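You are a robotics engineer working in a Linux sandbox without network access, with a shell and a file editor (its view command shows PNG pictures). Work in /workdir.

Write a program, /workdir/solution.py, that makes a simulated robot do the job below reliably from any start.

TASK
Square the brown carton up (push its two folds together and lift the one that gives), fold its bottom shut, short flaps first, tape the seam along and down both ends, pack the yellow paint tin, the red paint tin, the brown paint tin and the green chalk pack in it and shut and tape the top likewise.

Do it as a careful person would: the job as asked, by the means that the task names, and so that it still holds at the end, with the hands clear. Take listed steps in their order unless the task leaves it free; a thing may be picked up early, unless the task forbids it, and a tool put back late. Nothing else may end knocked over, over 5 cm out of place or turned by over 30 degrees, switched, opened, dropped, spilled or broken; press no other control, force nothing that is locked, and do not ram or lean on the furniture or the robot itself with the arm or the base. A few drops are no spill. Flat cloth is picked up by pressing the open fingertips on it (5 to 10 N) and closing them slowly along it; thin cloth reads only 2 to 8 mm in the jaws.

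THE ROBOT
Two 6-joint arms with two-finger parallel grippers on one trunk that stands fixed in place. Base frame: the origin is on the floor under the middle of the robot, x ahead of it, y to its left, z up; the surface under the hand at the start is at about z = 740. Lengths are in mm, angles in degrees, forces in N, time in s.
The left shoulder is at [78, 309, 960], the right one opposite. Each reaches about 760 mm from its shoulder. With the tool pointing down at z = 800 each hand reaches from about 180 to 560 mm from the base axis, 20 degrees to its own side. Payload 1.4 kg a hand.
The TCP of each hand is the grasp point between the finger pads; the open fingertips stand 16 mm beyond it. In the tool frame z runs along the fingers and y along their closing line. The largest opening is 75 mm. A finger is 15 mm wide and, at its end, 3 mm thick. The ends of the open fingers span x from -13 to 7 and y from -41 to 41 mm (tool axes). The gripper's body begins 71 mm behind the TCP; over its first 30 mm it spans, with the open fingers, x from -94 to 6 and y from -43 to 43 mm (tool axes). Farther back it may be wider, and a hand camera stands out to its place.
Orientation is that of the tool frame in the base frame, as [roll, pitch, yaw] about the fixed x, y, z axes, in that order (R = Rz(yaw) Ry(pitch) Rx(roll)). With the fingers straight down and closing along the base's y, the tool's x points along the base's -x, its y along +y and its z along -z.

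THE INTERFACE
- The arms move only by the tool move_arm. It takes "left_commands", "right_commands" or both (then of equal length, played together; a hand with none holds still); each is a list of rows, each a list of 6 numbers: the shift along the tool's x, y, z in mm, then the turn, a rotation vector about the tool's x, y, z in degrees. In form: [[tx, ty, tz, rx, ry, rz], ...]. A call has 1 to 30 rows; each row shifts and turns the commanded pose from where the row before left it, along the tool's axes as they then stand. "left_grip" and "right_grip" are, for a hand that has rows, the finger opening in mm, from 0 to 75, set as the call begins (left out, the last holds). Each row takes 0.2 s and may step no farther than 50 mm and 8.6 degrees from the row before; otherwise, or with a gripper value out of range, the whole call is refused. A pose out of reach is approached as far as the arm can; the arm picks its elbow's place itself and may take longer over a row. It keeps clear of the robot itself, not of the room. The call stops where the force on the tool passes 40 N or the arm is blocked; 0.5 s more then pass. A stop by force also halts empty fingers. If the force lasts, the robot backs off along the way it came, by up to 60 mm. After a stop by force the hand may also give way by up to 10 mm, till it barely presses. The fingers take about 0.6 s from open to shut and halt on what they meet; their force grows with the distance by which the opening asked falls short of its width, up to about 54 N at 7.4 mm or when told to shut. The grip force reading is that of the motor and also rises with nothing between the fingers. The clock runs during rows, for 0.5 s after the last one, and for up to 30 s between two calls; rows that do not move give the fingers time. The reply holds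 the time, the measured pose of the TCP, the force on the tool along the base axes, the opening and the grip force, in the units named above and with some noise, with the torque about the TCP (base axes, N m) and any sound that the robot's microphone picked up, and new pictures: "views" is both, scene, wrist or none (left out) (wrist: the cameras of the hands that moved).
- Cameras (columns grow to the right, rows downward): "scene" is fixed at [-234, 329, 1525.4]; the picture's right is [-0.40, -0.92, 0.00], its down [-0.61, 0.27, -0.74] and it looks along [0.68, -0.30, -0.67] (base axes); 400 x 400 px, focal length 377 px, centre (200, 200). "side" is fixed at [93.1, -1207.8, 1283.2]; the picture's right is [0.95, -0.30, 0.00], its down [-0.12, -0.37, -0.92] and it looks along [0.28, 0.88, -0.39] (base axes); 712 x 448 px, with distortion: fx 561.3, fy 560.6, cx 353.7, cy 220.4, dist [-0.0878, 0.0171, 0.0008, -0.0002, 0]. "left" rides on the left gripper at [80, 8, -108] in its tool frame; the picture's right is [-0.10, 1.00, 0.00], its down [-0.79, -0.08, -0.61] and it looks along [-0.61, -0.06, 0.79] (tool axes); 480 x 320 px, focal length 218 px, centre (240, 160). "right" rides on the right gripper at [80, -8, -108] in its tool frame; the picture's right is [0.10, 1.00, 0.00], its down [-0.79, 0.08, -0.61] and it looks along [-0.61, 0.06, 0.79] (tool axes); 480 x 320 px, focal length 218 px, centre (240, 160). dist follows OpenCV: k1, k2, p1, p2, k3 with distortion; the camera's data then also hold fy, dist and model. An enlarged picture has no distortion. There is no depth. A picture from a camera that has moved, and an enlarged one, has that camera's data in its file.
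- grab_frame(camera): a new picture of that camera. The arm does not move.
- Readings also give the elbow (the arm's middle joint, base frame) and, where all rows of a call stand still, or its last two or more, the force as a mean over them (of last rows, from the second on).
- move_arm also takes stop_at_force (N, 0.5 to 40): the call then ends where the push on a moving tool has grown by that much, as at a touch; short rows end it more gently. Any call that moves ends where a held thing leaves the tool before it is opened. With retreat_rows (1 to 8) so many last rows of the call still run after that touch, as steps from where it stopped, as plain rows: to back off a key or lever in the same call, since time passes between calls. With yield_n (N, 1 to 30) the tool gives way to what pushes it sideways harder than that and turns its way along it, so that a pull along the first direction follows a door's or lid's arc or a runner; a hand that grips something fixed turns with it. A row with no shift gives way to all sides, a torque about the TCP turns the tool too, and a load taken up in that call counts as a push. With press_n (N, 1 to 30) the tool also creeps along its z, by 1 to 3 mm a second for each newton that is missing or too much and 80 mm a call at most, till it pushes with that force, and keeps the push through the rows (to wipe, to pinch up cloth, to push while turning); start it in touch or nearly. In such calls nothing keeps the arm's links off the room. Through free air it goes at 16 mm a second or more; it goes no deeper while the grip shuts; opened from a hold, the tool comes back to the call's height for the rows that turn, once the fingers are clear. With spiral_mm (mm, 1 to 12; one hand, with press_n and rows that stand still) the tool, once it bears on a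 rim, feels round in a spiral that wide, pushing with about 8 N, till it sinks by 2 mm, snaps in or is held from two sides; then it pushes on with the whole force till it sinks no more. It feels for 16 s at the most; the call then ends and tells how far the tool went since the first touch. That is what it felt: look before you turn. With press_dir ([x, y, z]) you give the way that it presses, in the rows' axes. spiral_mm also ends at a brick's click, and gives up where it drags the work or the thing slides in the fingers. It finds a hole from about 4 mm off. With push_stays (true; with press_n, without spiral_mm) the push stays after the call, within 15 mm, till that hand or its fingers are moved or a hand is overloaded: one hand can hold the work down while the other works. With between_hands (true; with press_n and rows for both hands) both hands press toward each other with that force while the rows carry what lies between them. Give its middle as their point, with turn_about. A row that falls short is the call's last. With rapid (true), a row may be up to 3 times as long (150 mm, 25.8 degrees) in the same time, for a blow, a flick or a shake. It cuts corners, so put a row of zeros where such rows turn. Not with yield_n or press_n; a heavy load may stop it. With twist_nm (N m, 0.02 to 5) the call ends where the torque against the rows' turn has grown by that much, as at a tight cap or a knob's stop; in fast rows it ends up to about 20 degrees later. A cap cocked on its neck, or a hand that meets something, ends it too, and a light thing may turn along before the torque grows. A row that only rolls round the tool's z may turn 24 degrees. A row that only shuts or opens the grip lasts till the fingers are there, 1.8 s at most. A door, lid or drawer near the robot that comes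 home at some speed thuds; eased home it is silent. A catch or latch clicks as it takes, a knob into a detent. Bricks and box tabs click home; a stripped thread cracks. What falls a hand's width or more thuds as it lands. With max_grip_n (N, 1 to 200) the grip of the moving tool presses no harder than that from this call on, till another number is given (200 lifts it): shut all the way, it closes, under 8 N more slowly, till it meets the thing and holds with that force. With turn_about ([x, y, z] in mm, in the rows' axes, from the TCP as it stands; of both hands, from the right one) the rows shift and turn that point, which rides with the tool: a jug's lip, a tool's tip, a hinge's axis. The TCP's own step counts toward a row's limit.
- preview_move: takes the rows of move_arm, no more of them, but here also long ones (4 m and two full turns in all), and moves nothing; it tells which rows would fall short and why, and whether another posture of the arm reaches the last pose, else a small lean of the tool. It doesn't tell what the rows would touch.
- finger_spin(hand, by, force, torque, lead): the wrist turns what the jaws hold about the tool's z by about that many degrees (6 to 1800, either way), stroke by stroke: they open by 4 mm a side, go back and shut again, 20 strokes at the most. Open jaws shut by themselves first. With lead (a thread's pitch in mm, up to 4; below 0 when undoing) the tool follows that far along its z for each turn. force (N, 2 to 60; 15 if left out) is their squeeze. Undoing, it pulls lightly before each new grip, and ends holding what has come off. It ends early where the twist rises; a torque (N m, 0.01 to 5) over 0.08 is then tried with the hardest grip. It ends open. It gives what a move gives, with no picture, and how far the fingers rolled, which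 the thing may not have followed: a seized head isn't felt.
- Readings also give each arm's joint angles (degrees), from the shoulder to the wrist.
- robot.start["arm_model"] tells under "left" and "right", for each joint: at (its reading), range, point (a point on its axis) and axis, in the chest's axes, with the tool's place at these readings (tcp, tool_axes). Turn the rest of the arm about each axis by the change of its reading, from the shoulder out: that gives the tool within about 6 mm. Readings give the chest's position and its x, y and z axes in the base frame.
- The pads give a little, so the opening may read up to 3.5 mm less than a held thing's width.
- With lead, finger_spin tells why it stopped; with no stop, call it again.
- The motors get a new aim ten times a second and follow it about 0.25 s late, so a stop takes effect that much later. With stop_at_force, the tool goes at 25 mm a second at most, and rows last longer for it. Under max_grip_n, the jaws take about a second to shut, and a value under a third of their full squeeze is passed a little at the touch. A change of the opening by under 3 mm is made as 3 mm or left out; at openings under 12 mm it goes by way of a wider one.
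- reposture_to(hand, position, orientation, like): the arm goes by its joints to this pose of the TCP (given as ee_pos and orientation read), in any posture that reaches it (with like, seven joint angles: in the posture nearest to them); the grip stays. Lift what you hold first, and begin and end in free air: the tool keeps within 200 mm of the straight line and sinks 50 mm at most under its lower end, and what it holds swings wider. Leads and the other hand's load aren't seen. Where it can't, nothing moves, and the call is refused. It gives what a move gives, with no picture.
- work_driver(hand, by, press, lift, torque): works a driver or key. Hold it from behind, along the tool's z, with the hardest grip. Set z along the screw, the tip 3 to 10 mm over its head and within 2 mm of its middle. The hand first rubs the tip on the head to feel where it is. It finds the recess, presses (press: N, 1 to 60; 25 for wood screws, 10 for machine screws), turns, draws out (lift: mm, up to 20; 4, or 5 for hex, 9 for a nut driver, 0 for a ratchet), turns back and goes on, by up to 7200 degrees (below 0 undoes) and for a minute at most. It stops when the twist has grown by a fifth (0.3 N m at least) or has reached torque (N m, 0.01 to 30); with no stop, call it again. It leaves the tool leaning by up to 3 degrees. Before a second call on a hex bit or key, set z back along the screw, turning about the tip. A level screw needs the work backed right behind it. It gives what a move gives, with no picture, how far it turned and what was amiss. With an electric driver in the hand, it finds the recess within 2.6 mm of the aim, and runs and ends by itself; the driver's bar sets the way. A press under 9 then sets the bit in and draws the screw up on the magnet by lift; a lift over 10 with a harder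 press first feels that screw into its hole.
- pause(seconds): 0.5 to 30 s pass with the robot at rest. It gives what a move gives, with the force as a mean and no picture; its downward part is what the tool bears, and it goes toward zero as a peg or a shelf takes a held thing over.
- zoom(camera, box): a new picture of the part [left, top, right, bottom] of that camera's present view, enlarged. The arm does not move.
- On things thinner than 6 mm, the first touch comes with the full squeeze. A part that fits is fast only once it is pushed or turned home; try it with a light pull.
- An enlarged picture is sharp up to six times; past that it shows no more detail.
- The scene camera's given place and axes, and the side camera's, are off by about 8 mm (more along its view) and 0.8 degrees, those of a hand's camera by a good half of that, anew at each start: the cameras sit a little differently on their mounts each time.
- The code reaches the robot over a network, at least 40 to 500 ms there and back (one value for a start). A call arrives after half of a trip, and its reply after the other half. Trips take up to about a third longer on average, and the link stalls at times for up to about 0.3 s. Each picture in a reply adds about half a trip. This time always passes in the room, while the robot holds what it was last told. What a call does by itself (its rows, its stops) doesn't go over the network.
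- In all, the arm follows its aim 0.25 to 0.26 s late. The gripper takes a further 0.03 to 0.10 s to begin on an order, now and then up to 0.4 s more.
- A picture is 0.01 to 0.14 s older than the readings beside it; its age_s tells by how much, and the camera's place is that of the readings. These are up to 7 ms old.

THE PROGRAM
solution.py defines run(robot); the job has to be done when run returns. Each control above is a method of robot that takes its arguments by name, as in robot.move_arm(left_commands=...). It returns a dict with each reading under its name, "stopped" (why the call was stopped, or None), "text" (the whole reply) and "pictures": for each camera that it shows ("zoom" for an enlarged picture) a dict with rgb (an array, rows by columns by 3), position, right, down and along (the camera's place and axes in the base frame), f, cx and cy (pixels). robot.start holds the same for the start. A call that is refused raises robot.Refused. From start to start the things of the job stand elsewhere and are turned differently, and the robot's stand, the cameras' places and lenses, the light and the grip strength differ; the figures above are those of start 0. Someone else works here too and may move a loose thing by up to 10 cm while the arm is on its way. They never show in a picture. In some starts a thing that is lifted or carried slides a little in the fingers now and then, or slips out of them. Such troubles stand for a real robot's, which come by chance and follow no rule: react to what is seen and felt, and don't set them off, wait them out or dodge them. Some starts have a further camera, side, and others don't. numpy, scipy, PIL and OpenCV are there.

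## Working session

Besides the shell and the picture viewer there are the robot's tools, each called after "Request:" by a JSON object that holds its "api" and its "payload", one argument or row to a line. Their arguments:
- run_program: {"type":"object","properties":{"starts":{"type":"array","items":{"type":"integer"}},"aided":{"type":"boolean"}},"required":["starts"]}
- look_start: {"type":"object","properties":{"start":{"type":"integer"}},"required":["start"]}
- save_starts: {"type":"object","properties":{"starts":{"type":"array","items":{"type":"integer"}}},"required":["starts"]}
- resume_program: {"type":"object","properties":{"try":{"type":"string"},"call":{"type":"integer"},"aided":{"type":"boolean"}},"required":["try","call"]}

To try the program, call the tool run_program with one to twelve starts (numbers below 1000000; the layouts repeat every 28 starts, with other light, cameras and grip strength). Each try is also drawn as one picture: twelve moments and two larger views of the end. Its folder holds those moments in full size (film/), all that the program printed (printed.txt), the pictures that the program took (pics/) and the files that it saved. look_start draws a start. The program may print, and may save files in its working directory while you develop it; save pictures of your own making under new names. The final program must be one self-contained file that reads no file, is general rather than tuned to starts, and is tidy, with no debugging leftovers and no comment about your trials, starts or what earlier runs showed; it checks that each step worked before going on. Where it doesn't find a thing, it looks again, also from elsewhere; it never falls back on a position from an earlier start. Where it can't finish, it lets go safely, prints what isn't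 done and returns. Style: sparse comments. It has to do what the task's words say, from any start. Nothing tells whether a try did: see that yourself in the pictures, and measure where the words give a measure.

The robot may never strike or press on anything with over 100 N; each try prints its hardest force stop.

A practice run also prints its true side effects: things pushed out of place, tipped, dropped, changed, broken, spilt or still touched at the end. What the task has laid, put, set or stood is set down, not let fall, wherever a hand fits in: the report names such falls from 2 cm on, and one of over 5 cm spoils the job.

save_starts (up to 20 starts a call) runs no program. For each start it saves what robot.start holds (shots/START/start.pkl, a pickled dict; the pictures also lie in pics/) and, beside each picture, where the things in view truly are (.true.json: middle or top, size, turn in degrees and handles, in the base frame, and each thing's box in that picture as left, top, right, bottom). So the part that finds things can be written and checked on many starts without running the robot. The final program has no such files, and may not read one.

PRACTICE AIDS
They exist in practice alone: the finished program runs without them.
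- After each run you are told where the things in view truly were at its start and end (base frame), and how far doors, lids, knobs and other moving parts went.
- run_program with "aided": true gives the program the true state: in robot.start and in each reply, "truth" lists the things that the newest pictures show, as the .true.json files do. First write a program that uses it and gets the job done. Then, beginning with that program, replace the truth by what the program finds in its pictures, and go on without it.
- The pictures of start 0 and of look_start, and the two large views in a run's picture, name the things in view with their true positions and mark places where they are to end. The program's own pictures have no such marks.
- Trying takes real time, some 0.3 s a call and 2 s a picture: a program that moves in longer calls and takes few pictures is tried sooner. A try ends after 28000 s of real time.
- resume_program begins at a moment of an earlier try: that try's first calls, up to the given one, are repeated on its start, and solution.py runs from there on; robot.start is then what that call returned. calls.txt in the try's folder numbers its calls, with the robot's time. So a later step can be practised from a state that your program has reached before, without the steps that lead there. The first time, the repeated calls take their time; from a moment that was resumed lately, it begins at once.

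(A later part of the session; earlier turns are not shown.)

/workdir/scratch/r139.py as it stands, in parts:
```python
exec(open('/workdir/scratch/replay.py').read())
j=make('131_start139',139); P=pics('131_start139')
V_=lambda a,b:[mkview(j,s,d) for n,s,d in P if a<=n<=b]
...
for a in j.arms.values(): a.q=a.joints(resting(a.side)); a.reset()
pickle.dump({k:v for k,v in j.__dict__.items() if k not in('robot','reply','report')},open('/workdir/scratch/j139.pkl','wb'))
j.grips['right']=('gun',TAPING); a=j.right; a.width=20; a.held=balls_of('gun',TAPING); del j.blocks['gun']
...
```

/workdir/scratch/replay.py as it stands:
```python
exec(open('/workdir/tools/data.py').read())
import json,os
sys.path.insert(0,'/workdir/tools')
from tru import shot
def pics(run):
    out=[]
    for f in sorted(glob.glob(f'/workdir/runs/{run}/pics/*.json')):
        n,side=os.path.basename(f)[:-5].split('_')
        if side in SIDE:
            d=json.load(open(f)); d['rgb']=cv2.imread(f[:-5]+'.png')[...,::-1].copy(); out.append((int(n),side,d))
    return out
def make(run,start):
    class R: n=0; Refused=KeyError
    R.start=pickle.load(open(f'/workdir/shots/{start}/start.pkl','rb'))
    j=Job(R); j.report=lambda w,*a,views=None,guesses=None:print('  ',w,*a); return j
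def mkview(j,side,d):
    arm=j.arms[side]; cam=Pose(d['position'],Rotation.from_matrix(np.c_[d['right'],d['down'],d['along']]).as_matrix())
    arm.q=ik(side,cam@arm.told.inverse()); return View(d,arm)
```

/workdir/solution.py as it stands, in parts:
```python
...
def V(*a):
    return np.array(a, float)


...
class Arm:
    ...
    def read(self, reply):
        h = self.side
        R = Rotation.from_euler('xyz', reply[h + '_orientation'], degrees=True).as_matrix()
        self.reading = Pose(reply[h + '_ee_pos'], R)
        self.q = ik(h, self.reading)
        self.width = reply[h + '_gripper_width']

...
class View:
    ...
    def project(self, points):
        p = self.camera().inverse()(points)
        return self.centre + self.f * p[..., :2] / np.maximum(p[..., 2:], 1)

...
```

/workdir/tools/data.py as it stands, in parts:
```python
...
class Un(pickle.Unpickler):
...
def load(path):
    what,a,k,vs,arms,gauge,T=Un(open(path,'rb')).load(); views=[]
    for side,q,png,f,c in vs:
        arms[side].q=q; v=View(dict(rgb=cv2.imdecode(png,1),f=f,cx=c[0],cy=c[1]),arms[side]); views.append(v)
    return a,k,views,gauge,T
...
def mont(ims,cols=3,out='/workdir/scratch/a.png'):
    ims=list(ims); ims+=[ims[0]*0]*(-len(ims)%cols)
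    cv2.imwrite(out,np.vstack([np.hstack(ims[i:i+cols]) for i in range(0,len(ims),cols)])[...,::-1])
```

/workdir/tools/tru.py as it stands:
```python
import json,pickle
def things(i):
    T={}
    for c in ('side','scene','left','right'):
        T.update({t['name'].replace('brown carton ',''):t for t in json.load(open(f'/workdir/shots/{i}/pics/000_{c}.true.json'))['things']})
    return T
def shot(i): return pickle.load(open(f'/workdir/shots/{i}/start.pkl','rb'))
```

Request:
{"api": "run_program", "payload": {
  "starts": [148,154,159,155,150,152]
}}

```text
start 148: the program ran to its end; ended at 196 s after 122 calls; force stops 0; side effects: none; picture: runs/135_start148/film.png
truly, at the start (base frame, mm): brown carton middle [432.0, -101.0, 742.0], turned -107.0 degrees; yellow paint tin middle [497.0, 205.0, 759.0], turned 14.0 degrees; brown carton inside top [389.0, -89.0, 813.0], turned -107.0 degrees; red paint tin middle [591.0, 226.0, 759.0], turned -89.0 degrees; brown paint tin middle [416.0, 64.0, 759.0], turned -45.0 degrees; green chalk pack middle [330.0, 215.0, 753.0], turned 101.0 degrees; brown carton back bottom flap middle [309.0, -211.0, 751.0], turned to 0.0 degrees (shut 90.0, open 0.0); brown carton front bottom flap middle [349.0, -77.0, 742.0], turned to 0.0 degrees (shut 90.0, open 0.0); brown carton left bottom flap middle [361.0, -49.0, 748.0], turned to 0.0 degrees (shut 90.0, open 0.0); brown carton back wall middle [391.0, -236.0, 751.0], turned to 178.0 degrees (shut 90.0, open 0.0); brown carton left wall middle [440.0, -73.0, 748.0], turned to 2.0 degrees (shut 90.0, open 0.0); brown carton back top flap middle [474.0, -260.0, 751.0], turned to 0.0 degrees (shut 90.0, open 0.0); brown carton front top flap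 middle [514.0, -126.0, 742.0], turned to 0.0 degrees (shut 90.0, open 0.0); brown carton left top flap middle [519.0, -96.0, 748.0], turned to 0.0 degrees (shut 90.0, open 0.0); red tape gun middle [472.0, -460.0, 769.0], turned -9.0 degrees; folded painting shirt middle [480.0, 893.0, 771.0], turned -89.0 degrees
truly, at the end (base frame, mm): brown carton middle [432.0, -101.0, 742.0], turned -107.0 degrees; yellow paint tin middle [497.0, 205.0, 759.0], turned 14.0 degrees; brown carton inside top [389.0, -89.0, 813.0], turned -107.0 degrees; red paint tin middle [591.0, 226.0, 759.0], turned -89.0 degrees; brown paint tin middle [416.0, 64.0, 759.0], turned -45.0 degrees; green chalk pack middle [330.0, 215.0, 753.0], turned 101.0 degrees; brown carton right wall middle [383.0, -265.0, 744.0], turned to 2.0 degrees (shut 90.0, open 0.0); red tape gun middle [472.0, -461.0, 769.0], turned -9.0 degrees; brown carton back wall middle [391.0, -236.0, 751.0], turned to 178.0 degrees (shut 90.0, open 0.0); brown carton back bottom flap middle [309.0, -211.0, 751.0], turned to 0.0 degrees (shut 90.0, open 0.0); brown carton back top flap middle [474.0, -260.0, 751.0], turned to 0.0 degrees (shut 90.0, open 0.0); brown carton front bottom flap middle [349.0, -77.0, 742.0], turned to 0.0 degrees (shut 90.0, open 0.0)
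truly, parts that move: brown carton back bottom flap turns from 90 (shut) to 0 (open) degrees: 0 at the start, 0 to 0 on the way, 0 at the end; brown carton front bottom flap turns from 90 (shut) to 0 (open) degrees: 0 at the start, 0 to 0 on the way, 0 at the end; brown carton left bottom flap turns from 90 (shut) to 0 (open) degrees: 0 at the start, 0 to 0 on the way, 0 at the end; brown carton back wall turns from 90 (shut) to 0 (open) degrees: 178 at the start, 178 to 178 on the way, 178 at the end; brown carton left wall turns from 90 (shut) to 0 (open) degrees: 2 at the start, 2 to 2 on the way, 2 at the end; brown carton back top flap turns from 90 (shut) to 0 (open) degrees: 0 at the start, 0 to 0 on the way, 0 at the end; brown carton front top flap turns from 90 (shut) to 0 (open) degrees: 0 at the start, 0 to 0 on the way, 0 at the end; brown carton left top flap turns from 90 (shut) to 0 (open) degrees: 0 at the start, 0 to 0 on the way, 0 at the end
  lift True [-85. -24.  29.] heading 0 z [ 42.   0. -91.]
place [ 579. -500.  -20.  739.] aim (580, -500, -20) home [ 497. -454.   -7.  739.] t 118
rake [ 470. -461.  -18.  741.] aim (580, -500, -20) home [ 497. -454.   -7.  739.] t 134
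  lift True [-85. -24.  29.] heading 0 z [ 42.   0. -91.]
park [ 401. -558.   44.  742.] aim (580, -500, -20) home [ 497. -454.   -7.  739.] t 166
  lift True [-85. -24.  29.] heading 0 z [ 42.   0. -91.]
home [ 494. -457.   -8.  740.] aim (580, -500, -20) home [ 497. -454.   -7.  739.] t 196

start 154: the program ran to its end; ended at 260 s after 125 calls; force stops 0; side effects: none; picture: runs/135_start154/film.png
truly, at the start (base frame, mm): brown carton middle [445.0, -75.0, 742.0], turned -68.0 degrees; yellow paint tin middle [555.0, 319.0, 759.0], turned -62.0 degrees; brown carton inside top [403.0, -92.0, 813.0], turned -68.0 degrees; red paint tin middle [398.0, 211.0, 759.0], turned -160.0 degrees; brown paint tin middle [506.0, 186.0, 759.0], turned -164.0 degrees; green chalk pack middle [656.0, 103.0, 753.0], turned 73.0 degrees; brown carton left bottom flap middle [357.0, -78.0, 748.0], turned to 0.0 degrees (shut 90.0, open 0.0); brown carton front bottom flap middle [365.0, -107.0, 742.0], turned to 0.0 degrees (shut 90.0, open 0.0); brown carton left wall middle [434.0, -47.0, 748.0], turned to 2.0 degrees (shut 90.0, open 0.0); brown carton back bottom flap middle [416.0, -237.0, 751.0], turned to 0.0 degrees (shut 90.0, open 0.0); brown carton right bottom flap middle [431.0, -264.0, 744.0], turned to -0.0 degrees (shut 90.0, open 0.0); brown carton back wall middle [497.0, -205.0, 751.0], turned to 178.0 degrees (shut 90.0, open 0.0); brown carton left top flap middle [510.0, -17.0, 748.0], turned to 0.0 degrees (shut 90.0, open 0.0); brown carton front top flap middle [525.0, -43.0, 742.0], turned to 0.0 degrees (shut 90.0, open 0.0); brown carton right wall middle [508.0, -233.0, 744.0], turned to 2.0 degrees (shut 90.0,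 open 0.0); brown carton back top flap middle [577.0, -173.0, 751.0], turned to 0.0 degrees (shut 90.0, open 0.0)
truly, at the end (base frame, mm): brown carton middle [445.0, -75.0, 742.0], turned -68.0 degrees; yellow paint tin middle [555.0, 319.0, 759.0], turned -62.0 degrees; brown carton inside top [403.0, -92.0, 813.0], turned -68.0 degrees; red paint tin middle [398.0, 211.0, 759.0], turned -160.0 degrees; brown paint tin middle [506.0, 186.0, 759.0], turned -164.0 degrees; green chalk pack middle [656.0, 103.0, 753.0], turned 73.0 degrees; red tape gun middle [394.0, -466.0, 769.0], turned 8.0 degrees; brown carton right bottom flap middle [431.0, -264.0, 744.0], turned to -0.0 degrees (shut 90.0, open 0.0); brown carton back bottom flap middle [416.0, -237.0, 751.0], turned to 0.0 degrees (shut 90.0, open 0.0); brown carton right wall middle [508.0, -233.0, 744.0], turned to 2.0 degrees (shut 90.0, open 0.0); brown carton back wall middle [497.0, -205.0, 751.0], turned to 178.0 degrees (shut 90.0, open 0.0); brown carton front bottom flap middle [365.0, -107.0, 742.0], turned to 0.0 degrees (shut 90.0, open 0.0); brown carton left bottom flap middle [357.0, -78.0, 748.0], turned to 0.0 degrees (shut 90.0, open 0.0)
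truly, parts that move: brown carton left bottom flap turns from 90 (shut) to 0 (open) degrees: 0 at the start, 0 to 0 on the way, 0 at the end; brown carton front bottom flap turns from 90 (shut) to 0 (open) degrees: 0 at the start, 0 to 0 on the way, 0 at the end; brown carton left wall turns from 90 (shut) to 0 (open) degrees: 2 at the start, 2 to 2 on the way, 2 at the end; brown carton back bottom flap turns from 90 (shut) to 0 (open) degrees: 0 at the start, 0 to 0 on the way, 0 at the end; brown carton right bottom flap turns from 90 (shut) to 0 (open) degrees: -0 at the start, -0 to -0 on the way, -0 at the end; brown carton back wall turns from 90 (shut) to 0 (open) degrees: 178 at the start, 178 to 178 on the way, 178 at the end; brown carton left top flap turns from 90 (shut) to 0 (open) degrees: 0 at the start, 0 to 0 on the way, 0 at the end; brown carton front top flap turns from 90 (shut) to 0 (open) degrees: 0 at the start, 0 to 0 on the way, 0 at the end
^^^^^^^^^^^^
  File "solution.py", line 1442, in shift_gun
    self.fetch('right', 'gun', choose)
    ~~~~~~~~~~^^^^^^^^^^^^^^^^^^^^^^^^
  File "solution.py", line 1398, in fetch
    raise Trouble(f'the {GOODS.get(name, "tape gun")} is out of reach')
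<run_path>.Trouble: the tape gun is out of reach

place [ 425. -450.    9.  743.] aim (560, -540, -140) home [ 553. -463.    8.  741.] t 164
rake [ 425. -449.    9.  743.] aim (560, -540, -140) home [ 553. -463.    8.  741.] t 180
  lift True [-85. -24.  29.] heading 0 z [ 42.   0. -91.]
park [ 403. -550.   44.  742.] aim (560, -540, -140) home [ 553. -463.    8.  741.] t 221
  lift True [-85. -24.  29.] heading 0 z [ 42.   0. -91.]
home [ 423. -450.    9.  741.] aim (560, -540, -140) home [ 553. -463.    8.  741.] t 260

start 159: the program ran to its end; ended at 210 s after 117 calls; force stops 0; side effects: none; picture: runs/135_start159/film.png
truly, at the start (base frame, mm): brown carton middle [499.0, -46.0, 742.0], turned -88.0 degrees; yellow paint tin middle [579.0, 183.0, 759.0], turned 48.0 degrees; brown carton inside top [455.0, -48.0, 813.0], turned -88.0 degrees; red paint tin middle [663.0, 174.0, 759.0], turned -99.0 degrees; brown paint tin middle [476.0, 119.0, 759.0], turned 180.0 degrees; green chalk pack middle [417.0, 236.0, 753.0], turned -93.0 degrees; brown carton left bottom flap middle [415.0, -20.0, 748.0], turned to 0.0 degrees (shut 90.0, open 0.0); brown carton front bottom flap middle [413.0, -50.0, 742.0], turned to 0.0 degrees (shut 90.0, open 0.0); brown carton left wall middle [498.0, -16.0, 748.0], turned to 2.0 degrees (shut 90.0, open 0.0); brown carton back bottom flap middle [419.0, -190.0, 751.0], turned to 0.0 degrees (shut 90.0, open 0.0); brown carton right bottom flap middle [424.0, -220.0, 744.0], turned to -0.0 degrees (shut 90.0, open 0.0); brown carton left top flap middle [580.0, -13.0, 748.0], turned to 0.0 degrees (shut 90.0, open 0.0); brown carton back wall middle [505.0, -186.0, 751.0], turned to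 178.0 degrees (shut 90.0, open 0.0); brown carton front top flap middle [585.0, -43.0, 742.0], turned to 0.0 degrees (shut 90.0, open 0.0); brown carton right wall middle [506.0, -216.0, 744.0], turned to 2.0 degrees (shut 90.0, open 0.0); brown carton back top flap middle [591.0, -182.0, 751.0], turned to 0.0 degrees (shut 90.0, open 0.0)
truly, at the end (base frame, mm): brown carton middle [499.0, -46.0, 742.0], turned -88.0 degrees; yellow paint tin middle [579.0, 183.0, 759.0], turned 48.0 degrees; brown carton inside top [455.0, -48.0, 813.0], turned -88.0 degrees; red paint tin middle [663.0, 174.0, 759.0], turned -99.0 degrees; brown paint tin middle [476.0, 119.0, 759.0], turned 180.0 degrees; green chalk pack middle [417.0, 236.0, 753.0], turned -93.0 degrees; brown carton right bottom flap middle [424.0, -220.0, 744.0], turned to -0.0 degrees (shut 90.0, open 0.0); brown carton back bottom flap middle [419.0, -190.0, 751.0], turned to 0.0 degrees (shut 90.0, open 0.0); brown carton right wall middle [506.0, -216.0, 744.0], turned to 2.0 degrees (shut 90.0, open 0.0); brown carton back wall middle [505.0, -186.0, 751.0], turned to 178.0 degrees (shut 90.0, open 0.0); red tape gun middle [630.0, -417.0, 769.0], turned -8.0 degrees
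truly, parts that move: brown carton left bottom flap turns from 90 (shut) to 0 (open) degrees: 0 at the start, 0 to 0 on the way, 0 at the end; brown carton front bottom flap turns from 90 (shut) to 0 (open) degrees: 0 at the start, 0 to 0 on the way, 0 at the end; brown carton left wall turns from 90 (shut) to 0 (open) degrees: 2 at the start, 2 to 2 on the way, 2 at the end; brown carton back bottom flap turns from 90 (shut) to 0 (open) degrees: 0 at the start, 0 to 0 on the way, 0 at the end; brown carton right bottom flap turns from 90 (shut) to 0 (open) degrees: -0 at the start, -0 to -0 on the way, -0 at the end; brown carton left top flap turns from 90 (shut) to 0 (open) degrees: 0 at the start, 0 to 0 on the way, 0 at the end; brown carton back wall turns from 90 (shut) to 0 (open) degrees: 178 at the start, 178 to 178 on the way, 178 at the end; brown carton front top flap turns from 90 (shut) to 0 (open) degrees: 0 at the start, 0 to 0 on the way, 0 at the end
  lift True [-85. -24.  29.] heading 0 z [ 42.   0. -91.]
place [ 594. -422.   31.  740.] aim (600, -420, 30) home [ 658. -427.   -8.  742.] t 124
rake [ 478. -438.   31.  740.] aim (600, -420, 30) home [ 658. -427.   -8.  742.] t 140
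  lift True [-85. -24.  29.] heading 0 z [ 42.   0. -91.]
park [ 401. -557.   45.  742.] aim (600, -420, 30) home [ 658. -427.   -8.  742.] t 176
  lift True [-85. -24.  29.] heading 0 z [ 42.   0. -91.]
home [ 669. -429.   -8.  741.] aim (600, -420, 30) home [ 658. -427.   -8.  742.] t 210

start 155: the program ran to its end; ended at 217 s after 117 calls; force stops 0; side effects: none; picture: runs/135_start155/film.png
truly, at the start (base frame, mm): brown carton middle [522.0, -98.0, 742.0], turned -106.0 degrees; yellow paint tin middle [654.0, 166.0, 759.0], turned -15.0 degrees; brown carton inside top [479.0, -86.0, 813.0], turned -106.0 degrees; red paint tin middle [504.0, 137.0, 759.0], turned 4.0 degrees; brown paint tin middle [751.0, 244.0, 759.0], turned -104.0 degrees; green chalk pack middle [408.0, 116.0, 753.0], turned 134.0 degrees; brown carton back bottom flap middle [400.0, -209.0, 751.0], turned to 0.0 degrees (shut 90.0, open 0.0); brown carton front bottom flap middle [439.0, -74.0, 742.0], turned to 0.0 degrees (shut 90.0, open 0.0); brown carton right bottom flap middle [396.0, -239.0, 744.0], turned to -0.0 degrees (shut 90.0, open 0.0); brown carton left bottom flap middle [451.0, -47.0, 748.0], turned to 0.0 degrees (shut 90.0, open 0.0); brown carton back wall middle [483.0, -233.0, 751.0], turned to 178.0 degrees (shut 90.0, open 0.0); brown carton right wall middle [475.0, -262.0, 744.0], turned to 2.0 degrees (shut 90.0, open 0.0); brown carton left wall middle [530.0, -69.0, 748.0], turned to 2.0 degrees (shut 90.0, open 0.0); brown carton back top flap middle [566.0, -257.0, 751.0], turned to 0.0 degrees (shut 90.0, open 0.0); brown carton right top flap middle [554.0, -285.0, 744.0], turned to -0.0 degrees (shut 90.0,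 open 0.0); brown carton left top flap middle [610.0, -92.0, 748.0], turned to 0.0 degrees (shut 90.0, open 0.0)
truly, at the end (base frame, mm): brown carton middle [522.0, -98.0, 742.0], turned -106.0 degrees; yellow paint tin middle [654.0, 166.0, 759.0], turned -15.0 degrees; brown carton inside top [479.0, -86.0, 813.0], turned -106.0 degrees; red paint tin middle [504.0, 137.0, 759.0], turned 4.0 degrees; brown paint tin middle [751.0, 244.0, 759.0], turned -104.0 degrees; green chalk pack middle [408.0, 116.0, 753.0], turned 134.0 degrees; brown carton right bottom flap middle [396.0, -239.0, 744.0], turned to -0.0 degrees (shut 90.0, open 0.0); brown carton back bottom flap middle [400.0, -209.0, 751.0], turned to 0.0 degrees (shut 90.0, open 0.0); brown carton right wall middle [475.0, -262.0, 744.0], turned to 2.0 degrees (shut 90.0, open 0.0); brown carton back wall middle [483.0, -233.0, 751.0], turned to 178.0 degrees (shut 90.0, open 0.0); brown carton right top flap middle [554.0, -285.0, 744.0], turned to -0.0 degrees (shut 90.0, open 0.0); red tape gun middle [569.0, -490.0, 769.0], turned 1.0 degrees; brown carton back top flap middle [566.0, -257.0, 751.0], turned to 0.0 degrees (shut 90.0, open 0.0)
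truly, parts that move: brown carton back bottom flap turns from 90 (shut) to 0 (open) degrees: 0 at the start, 0 to 0 on the way, 0 at the end; brown carton front bottom flap turns from 90 (shut) to 0 (open) degrees: 0 at the start, 0 to 0 on the way, 0 at the end; brown carton right bottom flap turns from 90 (shut) to 0 (open) degrees: -0 at the start, -0 to -0 on the way, -0 at the end; brown carton left bottom flap turns from 90 (shut) to 0 (open) degrees: 0 at the start, 0 to 0 on the way, 0 at the end; brown carton back wall turns from 90 (shut) to 0 (open) degrees: 178 at the start, 178 to 178 on the way, 178 at the end; brown carton right wall turns from 90 (shut) to 0 (open) degrees: 2 at the start, 2 to 2 on the way, 2 at the end; brown carton left wall turns from 90 (shut) to 0 (open) degrees: 2 at the start, 2 to 2 on the way, 2 at the end; brown carton back top flap turns from 90 (shut) to 0 (open) degrees: 0 at the start, 0 to 0 on the way, 0 at the end
  lift True [-85. -24.  29.] heading 0 z [ 42.   0. -91.]
place [ 524. -571.  -69.  742.] aim (520, -570, -70) home [ 594. -483.    3.  744.] t 126
rake [ 449. -480.  -68.  741.] aim (520, -570, -70) home [ 594. -483.    3.  744.] t 144
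  lift True [-85. -24.  29.] heading 0 z [ 42.   0. -91.]
^^^^^^^^^^^^^^^^^^^^^^^^^^^
  File "solution.py", line 478, in send
    raise Trouble(f'the arm was stopped ({reply["stopped"] or "by the other arm"})')
<run_path>.Trouble: the arm was stopped (stopped in row 20 (right hand): the held thing left the tool; the commanded pose is now the measured one)

park [ 449. -485.  -69.  741.] aim (520, -570, -70) home [ 594. -483.    3.  744.] t 176
  lift True [-85. -24.  29.] heading 0 z [ 42.   0. -91.]
home [ 600. -482.    1.  739.] aim (520, -570, -70) home [ 594. -483.    3.  744.] t 217

start 150: the program ran to its end; ended at 215 s after 120 calls; force stops 0; side effects: none; picture: runs/135_start150/film.png
truly, at the start (base frame, mm): brown carton middle [520.0, -110.0, 742.0], turned -90.0 degrees; yellow paint tin middle [596.0, 237.0, 759.0], turned 115.0 degrees; brown carton inside top [475.0, -110.0, 813.0], turned -90.0 degrees; red paint tin middle [499.0, 28.0, 759.0], turned -18.0 degrees; brown paint tin middle [413.0, 65.0, 759.0], turned -165.0 degrees; green chalk pack middle [389.0, 174.0, 753.0], turned -36.0 degrees; brown carton front bottom flap middle [434.0, -110.0, 742.0], turned to 0.0 degrees (shut 90.0, open 0.0); brown carton left bottom flap middle [438.0, -80.0, 748.0], turned to 0.0 degrees (shut 90.0, open 0.0); brown carton back bottom flap middle [434.0, -250.0, 751.0], turned to 0.0 degrees (shut 90.0, open 0.0); brown carton left wall middle [520.0, -80.0, 748.0], turned to 2.0 degrees (shut 90.0, open 0.0); brown carton back wall middle [520.0, -250.0, 751.0], turned to 178.0 degrees (shut 90.0, open 0.0); brown carton right wall middle [520.0, -280.0, 744.0], turned to 2.0 degrees (shut 90.0, open 0.0); brown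 carton left top flap middle [602.0, -80.0, 748.0], turned to 0.0 degrees (shut 90.0, open 0.0); brown carton front top flap middle [606.0, -110.0, 742.0], turned to 0.0 degrees (shut 90.0, open 0.0); brown carton back top flap middle [606.0, -250.0, 751.0], turned to 0.0 degrees (shut 90.0, open 0.0)
truly, at the end (base frame, mm): brown carton middle [534.0, -98.0, 742.0], turned -100.0 degrees; yellow paint tin middle [596.0, 237.0, 759.0], turned 115.0 degrees; brown carton inside top [490.0, -90.0, 813.0], turned -100.0 degrees; red paint tin middle [501.0, 33.0, 759.0], turned -14.0 degrees; brown paint tin middle [413.0, 65.0, 759.0], turned -165.0 degrees; green chalk pack middle [389.0, 174.0, 753.0], turned -36.0 degrees; brown carton right bottom flap middle [422.0, -251.0, 744.0], turned to -0.0 degrees (shut 90.0, open 0.0); brown carton back bottom flap middle [424.0, -220.0, 751.0], turned to 0.0 degrees (shut 90.0, open 0.0); brown carton right wall middle [504.0, -266.0, 744.0], turned to 2.0 degrees (shut 90.0, open 0.0); brown carton back wall middle [509.0, -236.0, 751.0], turned to 178.0 degrees (shut 90.0, open 0.0); red tape gun middle [559.0, -505.0, 769.0], turned 10.0 degrees; brown carton right top flap middle [585.0, -280.0, 744.0], turned to -0.0 degrees (shut 90.0, open 0.0); brown carton back top flap middle [594.0, -251.0, 751.0], turned to 0.0 degrees (shut 90.0, open 0.0)
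truly, parts that move: brown carton front bottom flap turns from 90 (shut) to 0 (open) degrees: 0 at the start, 0 to 0 on the way, 0 at the end; brown carton left bottom flap turns from 90 (shut) to 0 (open) degrees: 0 at the start, 0 to 0 on the way, 0 at the end; brown carton back bottom flap turns from 90 (shut) to 0 (open) degrees: 0 at the start, 0 to 0 on the way, 0 at the end; brown carton left wall turns from 90 (shut) to 0 (open) degrees: 2 at the start, 2 to 2 on the way, 2 at the end; brown carton back wall turns from 90 (shut) to 0 (open) degrees: 178 at the start, 178 to 178 on the way, 178 at the end; brown carton right wall turns from 90 (shut) to 0 (open) degrees: 2 at the start, 2 to 2 on the way, 2 at the end; brown carton left top flap turns from 90 (shut) to 0 (open) degrees: 0 at the start, 0 to 0 on the way, 0 at the end; brown carton front top flap turns from 90 (shut) to 0 (open) degrees: 0 at the start, 0 to 0 on the way, 0 at the end
  lift True [-85. -24.  29.] heading 0 z [ 42.   0. -91.]
place [ 523. -571.  -70.  743.] aim (520, -570, -70) home [ 580. -489.   12.  743.] t 125
rake [ 454. -486.  -69.  741.] aim (520, -570, -70) home [ 580. -489.   12.  743.] t 144
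  lift True [-85. -24.  29.] heading 0 z [ 42.   0. -91.]
park [ 395. -559.   44.  742.] aim (520, -570, -70) home [ 580. -489.   12.  743.] t 181
  lift True [-85. -24.  29.] heading 0 z [ 42.   0. -91.]
home [ 580. -493.   11.  742.] aim (520, -570, -70) home [ 580. -489.   12.  743.] t 215

start 152: the program ran to its end; ended at 199 s after 123 calls; force stops 0; side effects: none; picture: runs/135_start152/film.png
truly, at the start (base frame, mm): brown carton middle [392.0, -131.0, 742.0], turned -75.0 degrees; yellow paint tin middle [470.0, 42.0, 759.0], turned -58.0 degrees; brown carton inside top [348.0, -143.0, 813.0], turned -75.0 degrees; red paint tin middle [591.0, 39.0, 759.0], turned -122.0 degrees; brown paint tin middle [303.0, 66.0, 759.0], turned -123.0 degrees; green chalk pack middle [304.0, 265.0, 753.0], turned -140.0 degrees; brown carton left bottom flap middle [304.0, -123.0, 748.0], turned to 0.0 degrees (shut 90.0, open 0.0); brown carton front bottom flap middle [308.0, -153.0, 742.0], turned to 0.0 degrees (shut 90.0, open 0.0); brown carton left wall middle [384.0, -102.0, 748.0], turned to 2.0 degrees (shut 90.0, open 0.0); brown carton back bottom flap middle [343.0, -288.0, 751.0], turned to 0.0 degrees (shut 90.0, open 0.0); brown carton left top flap middle [464.0, -81.0, 748.0], turned to 0.0 degrees (shut 90.0, open 0.0); brown carton back wall middle [427.0, -267.0, 751.0], turned to 178.0 degrees (shut 90.0, open 0.0); brown carton front top flap middle [475.0, -110.0, 742.0], turned to 0.0 degrees (shut 90.0, open 0.0); brown carton right bottom flap middle [355.0, -317.0, 744.0], turned to -0.0 degrees (shut 90.0, open 0.0); brown carton right wall middle [435.0, -296.0, 744.0], turned to 2.0 degrees (shut 90.0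, open 0.0); brown carton back top flap middle [510.0, -245.0, 751.0], turned to 0.0 degrees (shut 90.0, open 0.0)
truly, at the end (base frame, mm): brown carton middle [392.0, -131.0, 742.0], turned -75.0 degrees; yellow paint tin middle [470.0, 42.0, 759.0], turned -58.0 degrees; brown carton inside top [348.0, -143.0, 813.0], turned -75.0 degrees; red paint tin middle [591.0, 39.0, 759.0], turned -122.0 degrees; brown paint tin middle [303.0, 66.0, 759.0], turned -123.0 degrees; green chalk pack middle [304.0, 265.0, 753.0], turned -140.0 degrees; brown carton right bottom flap middle [355.0, -317.0, 744.0], turned to -0.0 degrees (shut 90.0, open 0.0); brown carton back bottom flap middle [343.0, -288.0, 751.0], turned to 0.0 degrees (shut 90.0, open 0.0); brown carton right wall middle [435.0, -296.0, 744.0], turned to 2.0 degrees (shut 90.0, open 0.0); brown carton back wall middle [427.0, -267.0, 751.0], turned to 178.0 degrees (shut 90.0, open 0.0); red tape gun middle [447.0, -535.0, 769.0], turned -7.0 degrees; brown carton front bottom flap middle [308.0, -153.0, 742.0], turned to 0.0 degrees (shut 90.0, open 0.0); brown carton back top flap middle [510.0, -245.0, 751.0], turned to 0.0 degrees (shut 90.0, open 0.0); brown carton left bottom flap middle [304.0, -123.0, 748.0], turned to 0.0 degrees (shut 90.0, open 0.0); brown carton left wall middle [384.0, -102.0, 748.0], turned to 2.0 degrees (shut 90.0, open 0.0)
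truly, parts that move: brown carton left bottom flap turns from 90 (shut) to 0 (open) degrees: 0 at the start, 0 to 0 on the way, 0 at the end; brown carton front bottom flap turns from 90 (shut) to 0 (open) degrees: 0 at the start, 0 to 0 on the way, 0 at the end; brown carton left wall turns from 90 (shut) to 0 (open) degrees: 2 at the start, 2 to 2 on the way, 2 at the end; brown carton back bottom flap turns from 90 (shut) to 0 (open) degrees: 0 at the start, 0 to 0 on the way, 0 at the end; brown carton left top flap turns from 90 (shut) to 0 (open) degrees: 0 at the start, 0 to 0 on the way, 0 at the end; brown carton back wall turns from 90 (shut) to 0 (open) degrees: 178 at the start, 178 to 178 on the way, 178 at the end; brown carton front top flap turns from 90 (shut) to 0 (open) degrees: 0 at the start, 0 to 0 on the way, 0 at the end; brown carton right bottom flap turns from 90 (shut) to 0 (open) degrees: -0 at the start, -0 to -0 on the way, -0 at the end
  lift True [-85. -24.  29.] heading 0 z [ 42.   0. -91.]
place [ 577. -501.  -20.  738.] aim (580, -500, -20) home [ 483. -528.   -6.  740.] t 116
rake [ 467. -461.  -18.  741.] aim (580, -500, -20) home [ 483. -528.   -6.  740.] t 134
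  lift True [-85. -24.  29.] heading 0 z [ 42.   0. -91.]
park [ 399. -560.   44.  740.] aim (580, -500, -20) home [ 483. -528.   -6.  740.] t 166
  lift True [-85. -24.  29.] heading 0 z [ 42.   0. -91.]
home [ 474. -531.   -6.  739.] aim (580, -500, -20) home [ 483. -528.   -6.  740.] t 199
```

```bash
cd /workdir && cp scratch/final_v3.py solution.py && sed -n 487,640p solution.py && cat > scratch/f139.py <<'E'
exec(open('/workdir/scratch/replay.py').read())
j=make('131_start139',139); j.__dict__.update(Un(open('/workdir/scratch/j139.pkl','rb')).load()); P=pics('131_start139')
ims=[]
for n,s,d in sorted(P,key=lambda p:p[0]):
    if 1046<=n<=1066:
        v=mkview(j,s,d); c=v.project(V([600,-350,770]))
        c=np.array(c[0] if isinstance(c,tuple) else c).reshape(-1)[:2]
        if 0<c[0]<480 and 0<c[1]<320:
            im=cv2.getRectSubPix(d['rgb'],(200,160),(float(c[0]),float(c[1]))); im=cv2.resize(im,None,fx=2.5,fy=2.5,interpolation=cv2.INTER_CUBIC); cv2.putText(im,str(n),(4,20),0,0.7,(255,0,0),2); ims.append(im)
mont(ims)
E
python scratch/f139.py
```

```text
def ramp(x, low, high):
    return np.clip((x - low) / (high - low), 0, 1)


def sample(image, pixels):
    flat = (pixels.reshape(-1, pixels.shape[-2], 2) - 0.5).astype(np.float32)
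    values = cv2.remap(image, flat, None, cv2.INTER_LINEAR)
    return values.reshape(pixels.shape[:-1] + image.shape[2:])


class View:
    """A hand camera's picture, with a map for each colour, judged against the pale table."""

    def __init__(self, picture, arm):
        self.arm, self.q = arm, arm.q
        self.f, self.centre = picture['f'], V(picture['cx'], picture['cy'])
        self.rgb = cv2.GaussianBlur(picture['rgb'].astype(np.float32), (0, 0), 0.7)
        tone = np.log(self.rgb + 4)
        tone -= np.median(tone[tone[..., 2] >= np.percentile(tone[..., 2], 88)], axis=0)
        a, b, light = tone[..., 0] - tone[..., 1], tone[..., 1] - tone[..., 2], tone.mean(2)
        hue, depth = atan(b, a), np.hypot(a, b)

        def colour(low, high, pale, deep):
            off = np.abs(wrap(hue - (low + high) / 2)) - (high - low) / 2
            return ramp(off, 10, 0) * ramp(depth, pale, deep)

        self.maps = {
            'card': colour(44, 70, 0.08, 0.28),
            'tape': colour(48, 68, 0.42, 0.55),
            'yellow': colour(72, 90, 0.3, 0.7) * ramp(light, -1.3, -1.0),
            'red': colour(-8, 15, 0.15, 0.4),
            'brown': colour(24, 40, 0.08, 0.25) * ramp(light, -0.2, -0.45),
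            'green': colour(112, 150, 0.12, 0.35),
            'pale': ramp(depth, 0.2, 0.12) * ramp(light, -0.6, -0.4),
            'ink': ramp(light, -0.2, -0.45)}
        robot = np.uint8((light < -0.9) & (b < 0.08) & (a < 0.08))
        self.light, self.shown = light, np.float32(1 - cv2.dilate(cv2.erode(robot, np.ones((5, 5))), np.ones((11, 11))))

    def camera(self):
        return self.arm.true(self.q) @ self.arm.mount

    def project(self, points):
        p = self.camera().inverse()(points)
        return self.centre + self.f * p[..., :2] / np.maximum(p[..., 2:], 1)

    def outline(self, parts):
        """Points along the silhouette of convex parts: the two corners that each lies between, its share and normal."""
        pixels = self.project(np.vstack(parts))
        starts = np.cumsum([0] + [len(part) for part in parts])
        hulls = [i + cv2.convexHull(np.float32(pixels[i:j]), returnPoints=False)[:, 0]
                 for i, j in zip(starts, starts[1:])]
        rows = []
        for hull in hulls:
            for i, j in zip(hull, np.roll(hull, -1)):
                n = int(min(np.linalg.norm(pixels[j] - pixels[i]), 600) / 5 + 0.7)
                rows += [(i, j, (k + 0.5) / n) for k in range(n)]
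        i, j, t = np.reshape(rows, (-1, 3)).T
        i, j, t = np.int32(i), np.int32(j), t[:, None]
        corners = np.vstack(parts)
        points = self.project(corners[i] * (1 - t) + corners[j] * t)
        normals = unit(pixels[j] - pixels[i]) @ [[0, -1], [1, 0]]
        keep = ((points > 2) & (points < 2 * self.centre - 2)).all(1)
        for hull in hulls:
            edges = pixels[np.roll(hull, -1)] - pixels[hull]
            for out in (1, 3):
                spokes = (points + out * normals)[:, None] - pixels[hull]
                keep &= (spokes[..., 0] * edges[:, 1] - spokes[..., 1] * edges[:, 0]).max(1) > 0
        return i[keep], j[keep], t[keep], points[keep], normals[keep]

    def edges(self, parts, colour, reach):
        """The outline's points that have an edge of this colour within reach, with where it lies, and their share."""
        i, j, t, points, normals = self.outline(parts)
        if not len(i):
            return i, j, t, points, normals, 0
        steps = np.arange(-reach - 4, reach + 4.1, 0.5)
        lines = points[:, None] + steps[:, None] * normals[:, None]
        like, shown = sample(self.maps[colour], lines), sample(self.shown, lines)
        window = lambda values, start: np.stack([values[:, start + k:len(steps) - 16 + start + k] for k in range(6)])
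        clear = np.minimum(window(shown, 1).min(0), window(shown, 10).min(0)) > 0.9
        score = (window(like, 1).mean(0) - window(like, 10).mean(0)) * clear
        best = (score * (1 - 0.4 * (steps[8:-8] / reach) ** 2)).argmax(1)
        good = score[np.arange(len(i)), best] > 0.35
        near = points + steps[8 + best, None] * normals
        fine = np.arange(-3, 3.1, 0.25)
        rgb = sample(self.rgb, near[:, None] + fine[:, None] * normals[:, None])
        slope = np.einsum('nkc,nc->nk', rgb[:, 4:] - rgb[:, :-4], rgb[:, -1] - rgb[:, 0])
        weight = np.maximum(slope - 0.6 * slope.max(1, keepdims=True), 1e-6)
        found = near + (weight @ fine[2:-2] / weight.sum(1))[:, None] * normals
        return i[good], j[good], t[good], found[good], normals[good], clear[:, len(steps) // 2 - 8].sum()


def fit(views, shape, colour, x, spread, reaches=(25, 16, 10, 6, 4, 2.5)):
    """Fits the silhouette of shape(x) to the views. Returns x and the share of the outline that is seen there."""
    x, spread = np.array(x, float), np.array(spread, float)
    prior = x.copy()
    for reach in reaches:
        parts = shape(x)
        matches = [view.edges(parts, colour, reach) for view in views]

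        def misses(x):
            corners = np.vstack(shape(x))
            return np.concatenate([((view.project(corners[i] * (1 - t) + corners[j] * t) - found) * normals).sum(1)
                                   for view, (i, j, t, found, normals, _) in zip(views, matches)])

        miss = misses(x)
        slopes = np.stack([(misses(x + step) - miss) * 100 for step in np.diag(spread / 100)], 1)
        change = np.zeros(len(x))
        for _ in range(8):
            weighted = slopes.T / (1 + ((miss + slopes @ change) / (0.3 * reach)) ** 2) / max(4, reach)
            firmness = weighted @ slopes + np.eye(len(x))
            change = -np.linalg.solve(firmness, weighted @ miss + (x - prior) / spread)
        x = x + change * spread
    miss = misses(x)
    return x, (np.abs(miss) < 2).sum() / max(sum(m[-1] for m in matches), 15)


def colour_at(views, colour, points):
    """The mean of a colour over the views that show these points."""
    total, count = 0, 0
    for view in views:
        pixels = view.project(points)
        shown = sample(view.shown, pixels)
        total, count = total + shown * sample(view.maps[colour], pixels), count + shown
    return total / np.maximum(count, 0.5)


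def hunt(views, colour, inside, outside, spots, yaws=(0,)):
    """The spot and yaw at which a pattern's inside points best show a colour and its outside points don't."""
    best = (-np.inf, None)
    for yaw in yaws:
        like = colour_at(views, colour, np.float32(spots[:, None] + np.vstack([inside, outside]) @ Rz(yaw).T))
        scores = like[:, :len(inside)].mean(1) - like[:, len(inside):].mean(1)
        if scores.max() > best[0]:
            best = scores.max(), np.r_[spots[scores.argmax(), :2], yaw]
    return best


def grid(xs, ys, step):
    return slab(np.arange(xs[0], xs[1] + 1, step), np.arange(ys[0], ys[1] + 1, step), [TABLE])


def around(spot, radius, step):
    return grid(spot[0] + V(-radius, radius), spot[1] + V(-radius, radius), step)


def slab(xs, ys, zs):
    return V(*[(x, y, z) for x in xs for y in ys for z in zs])


def drum(radius, zs, step=15):
    return V(*[(radius * cos(a), radius * sin(a), z) for a in range(0, 360, step) for z in zs])


LID, LABEL, ON_SIDE = drum(25, (30, 38)), drum(23, (3.5, 30)), Pose((-19, 0, 25), Ry(90))
```

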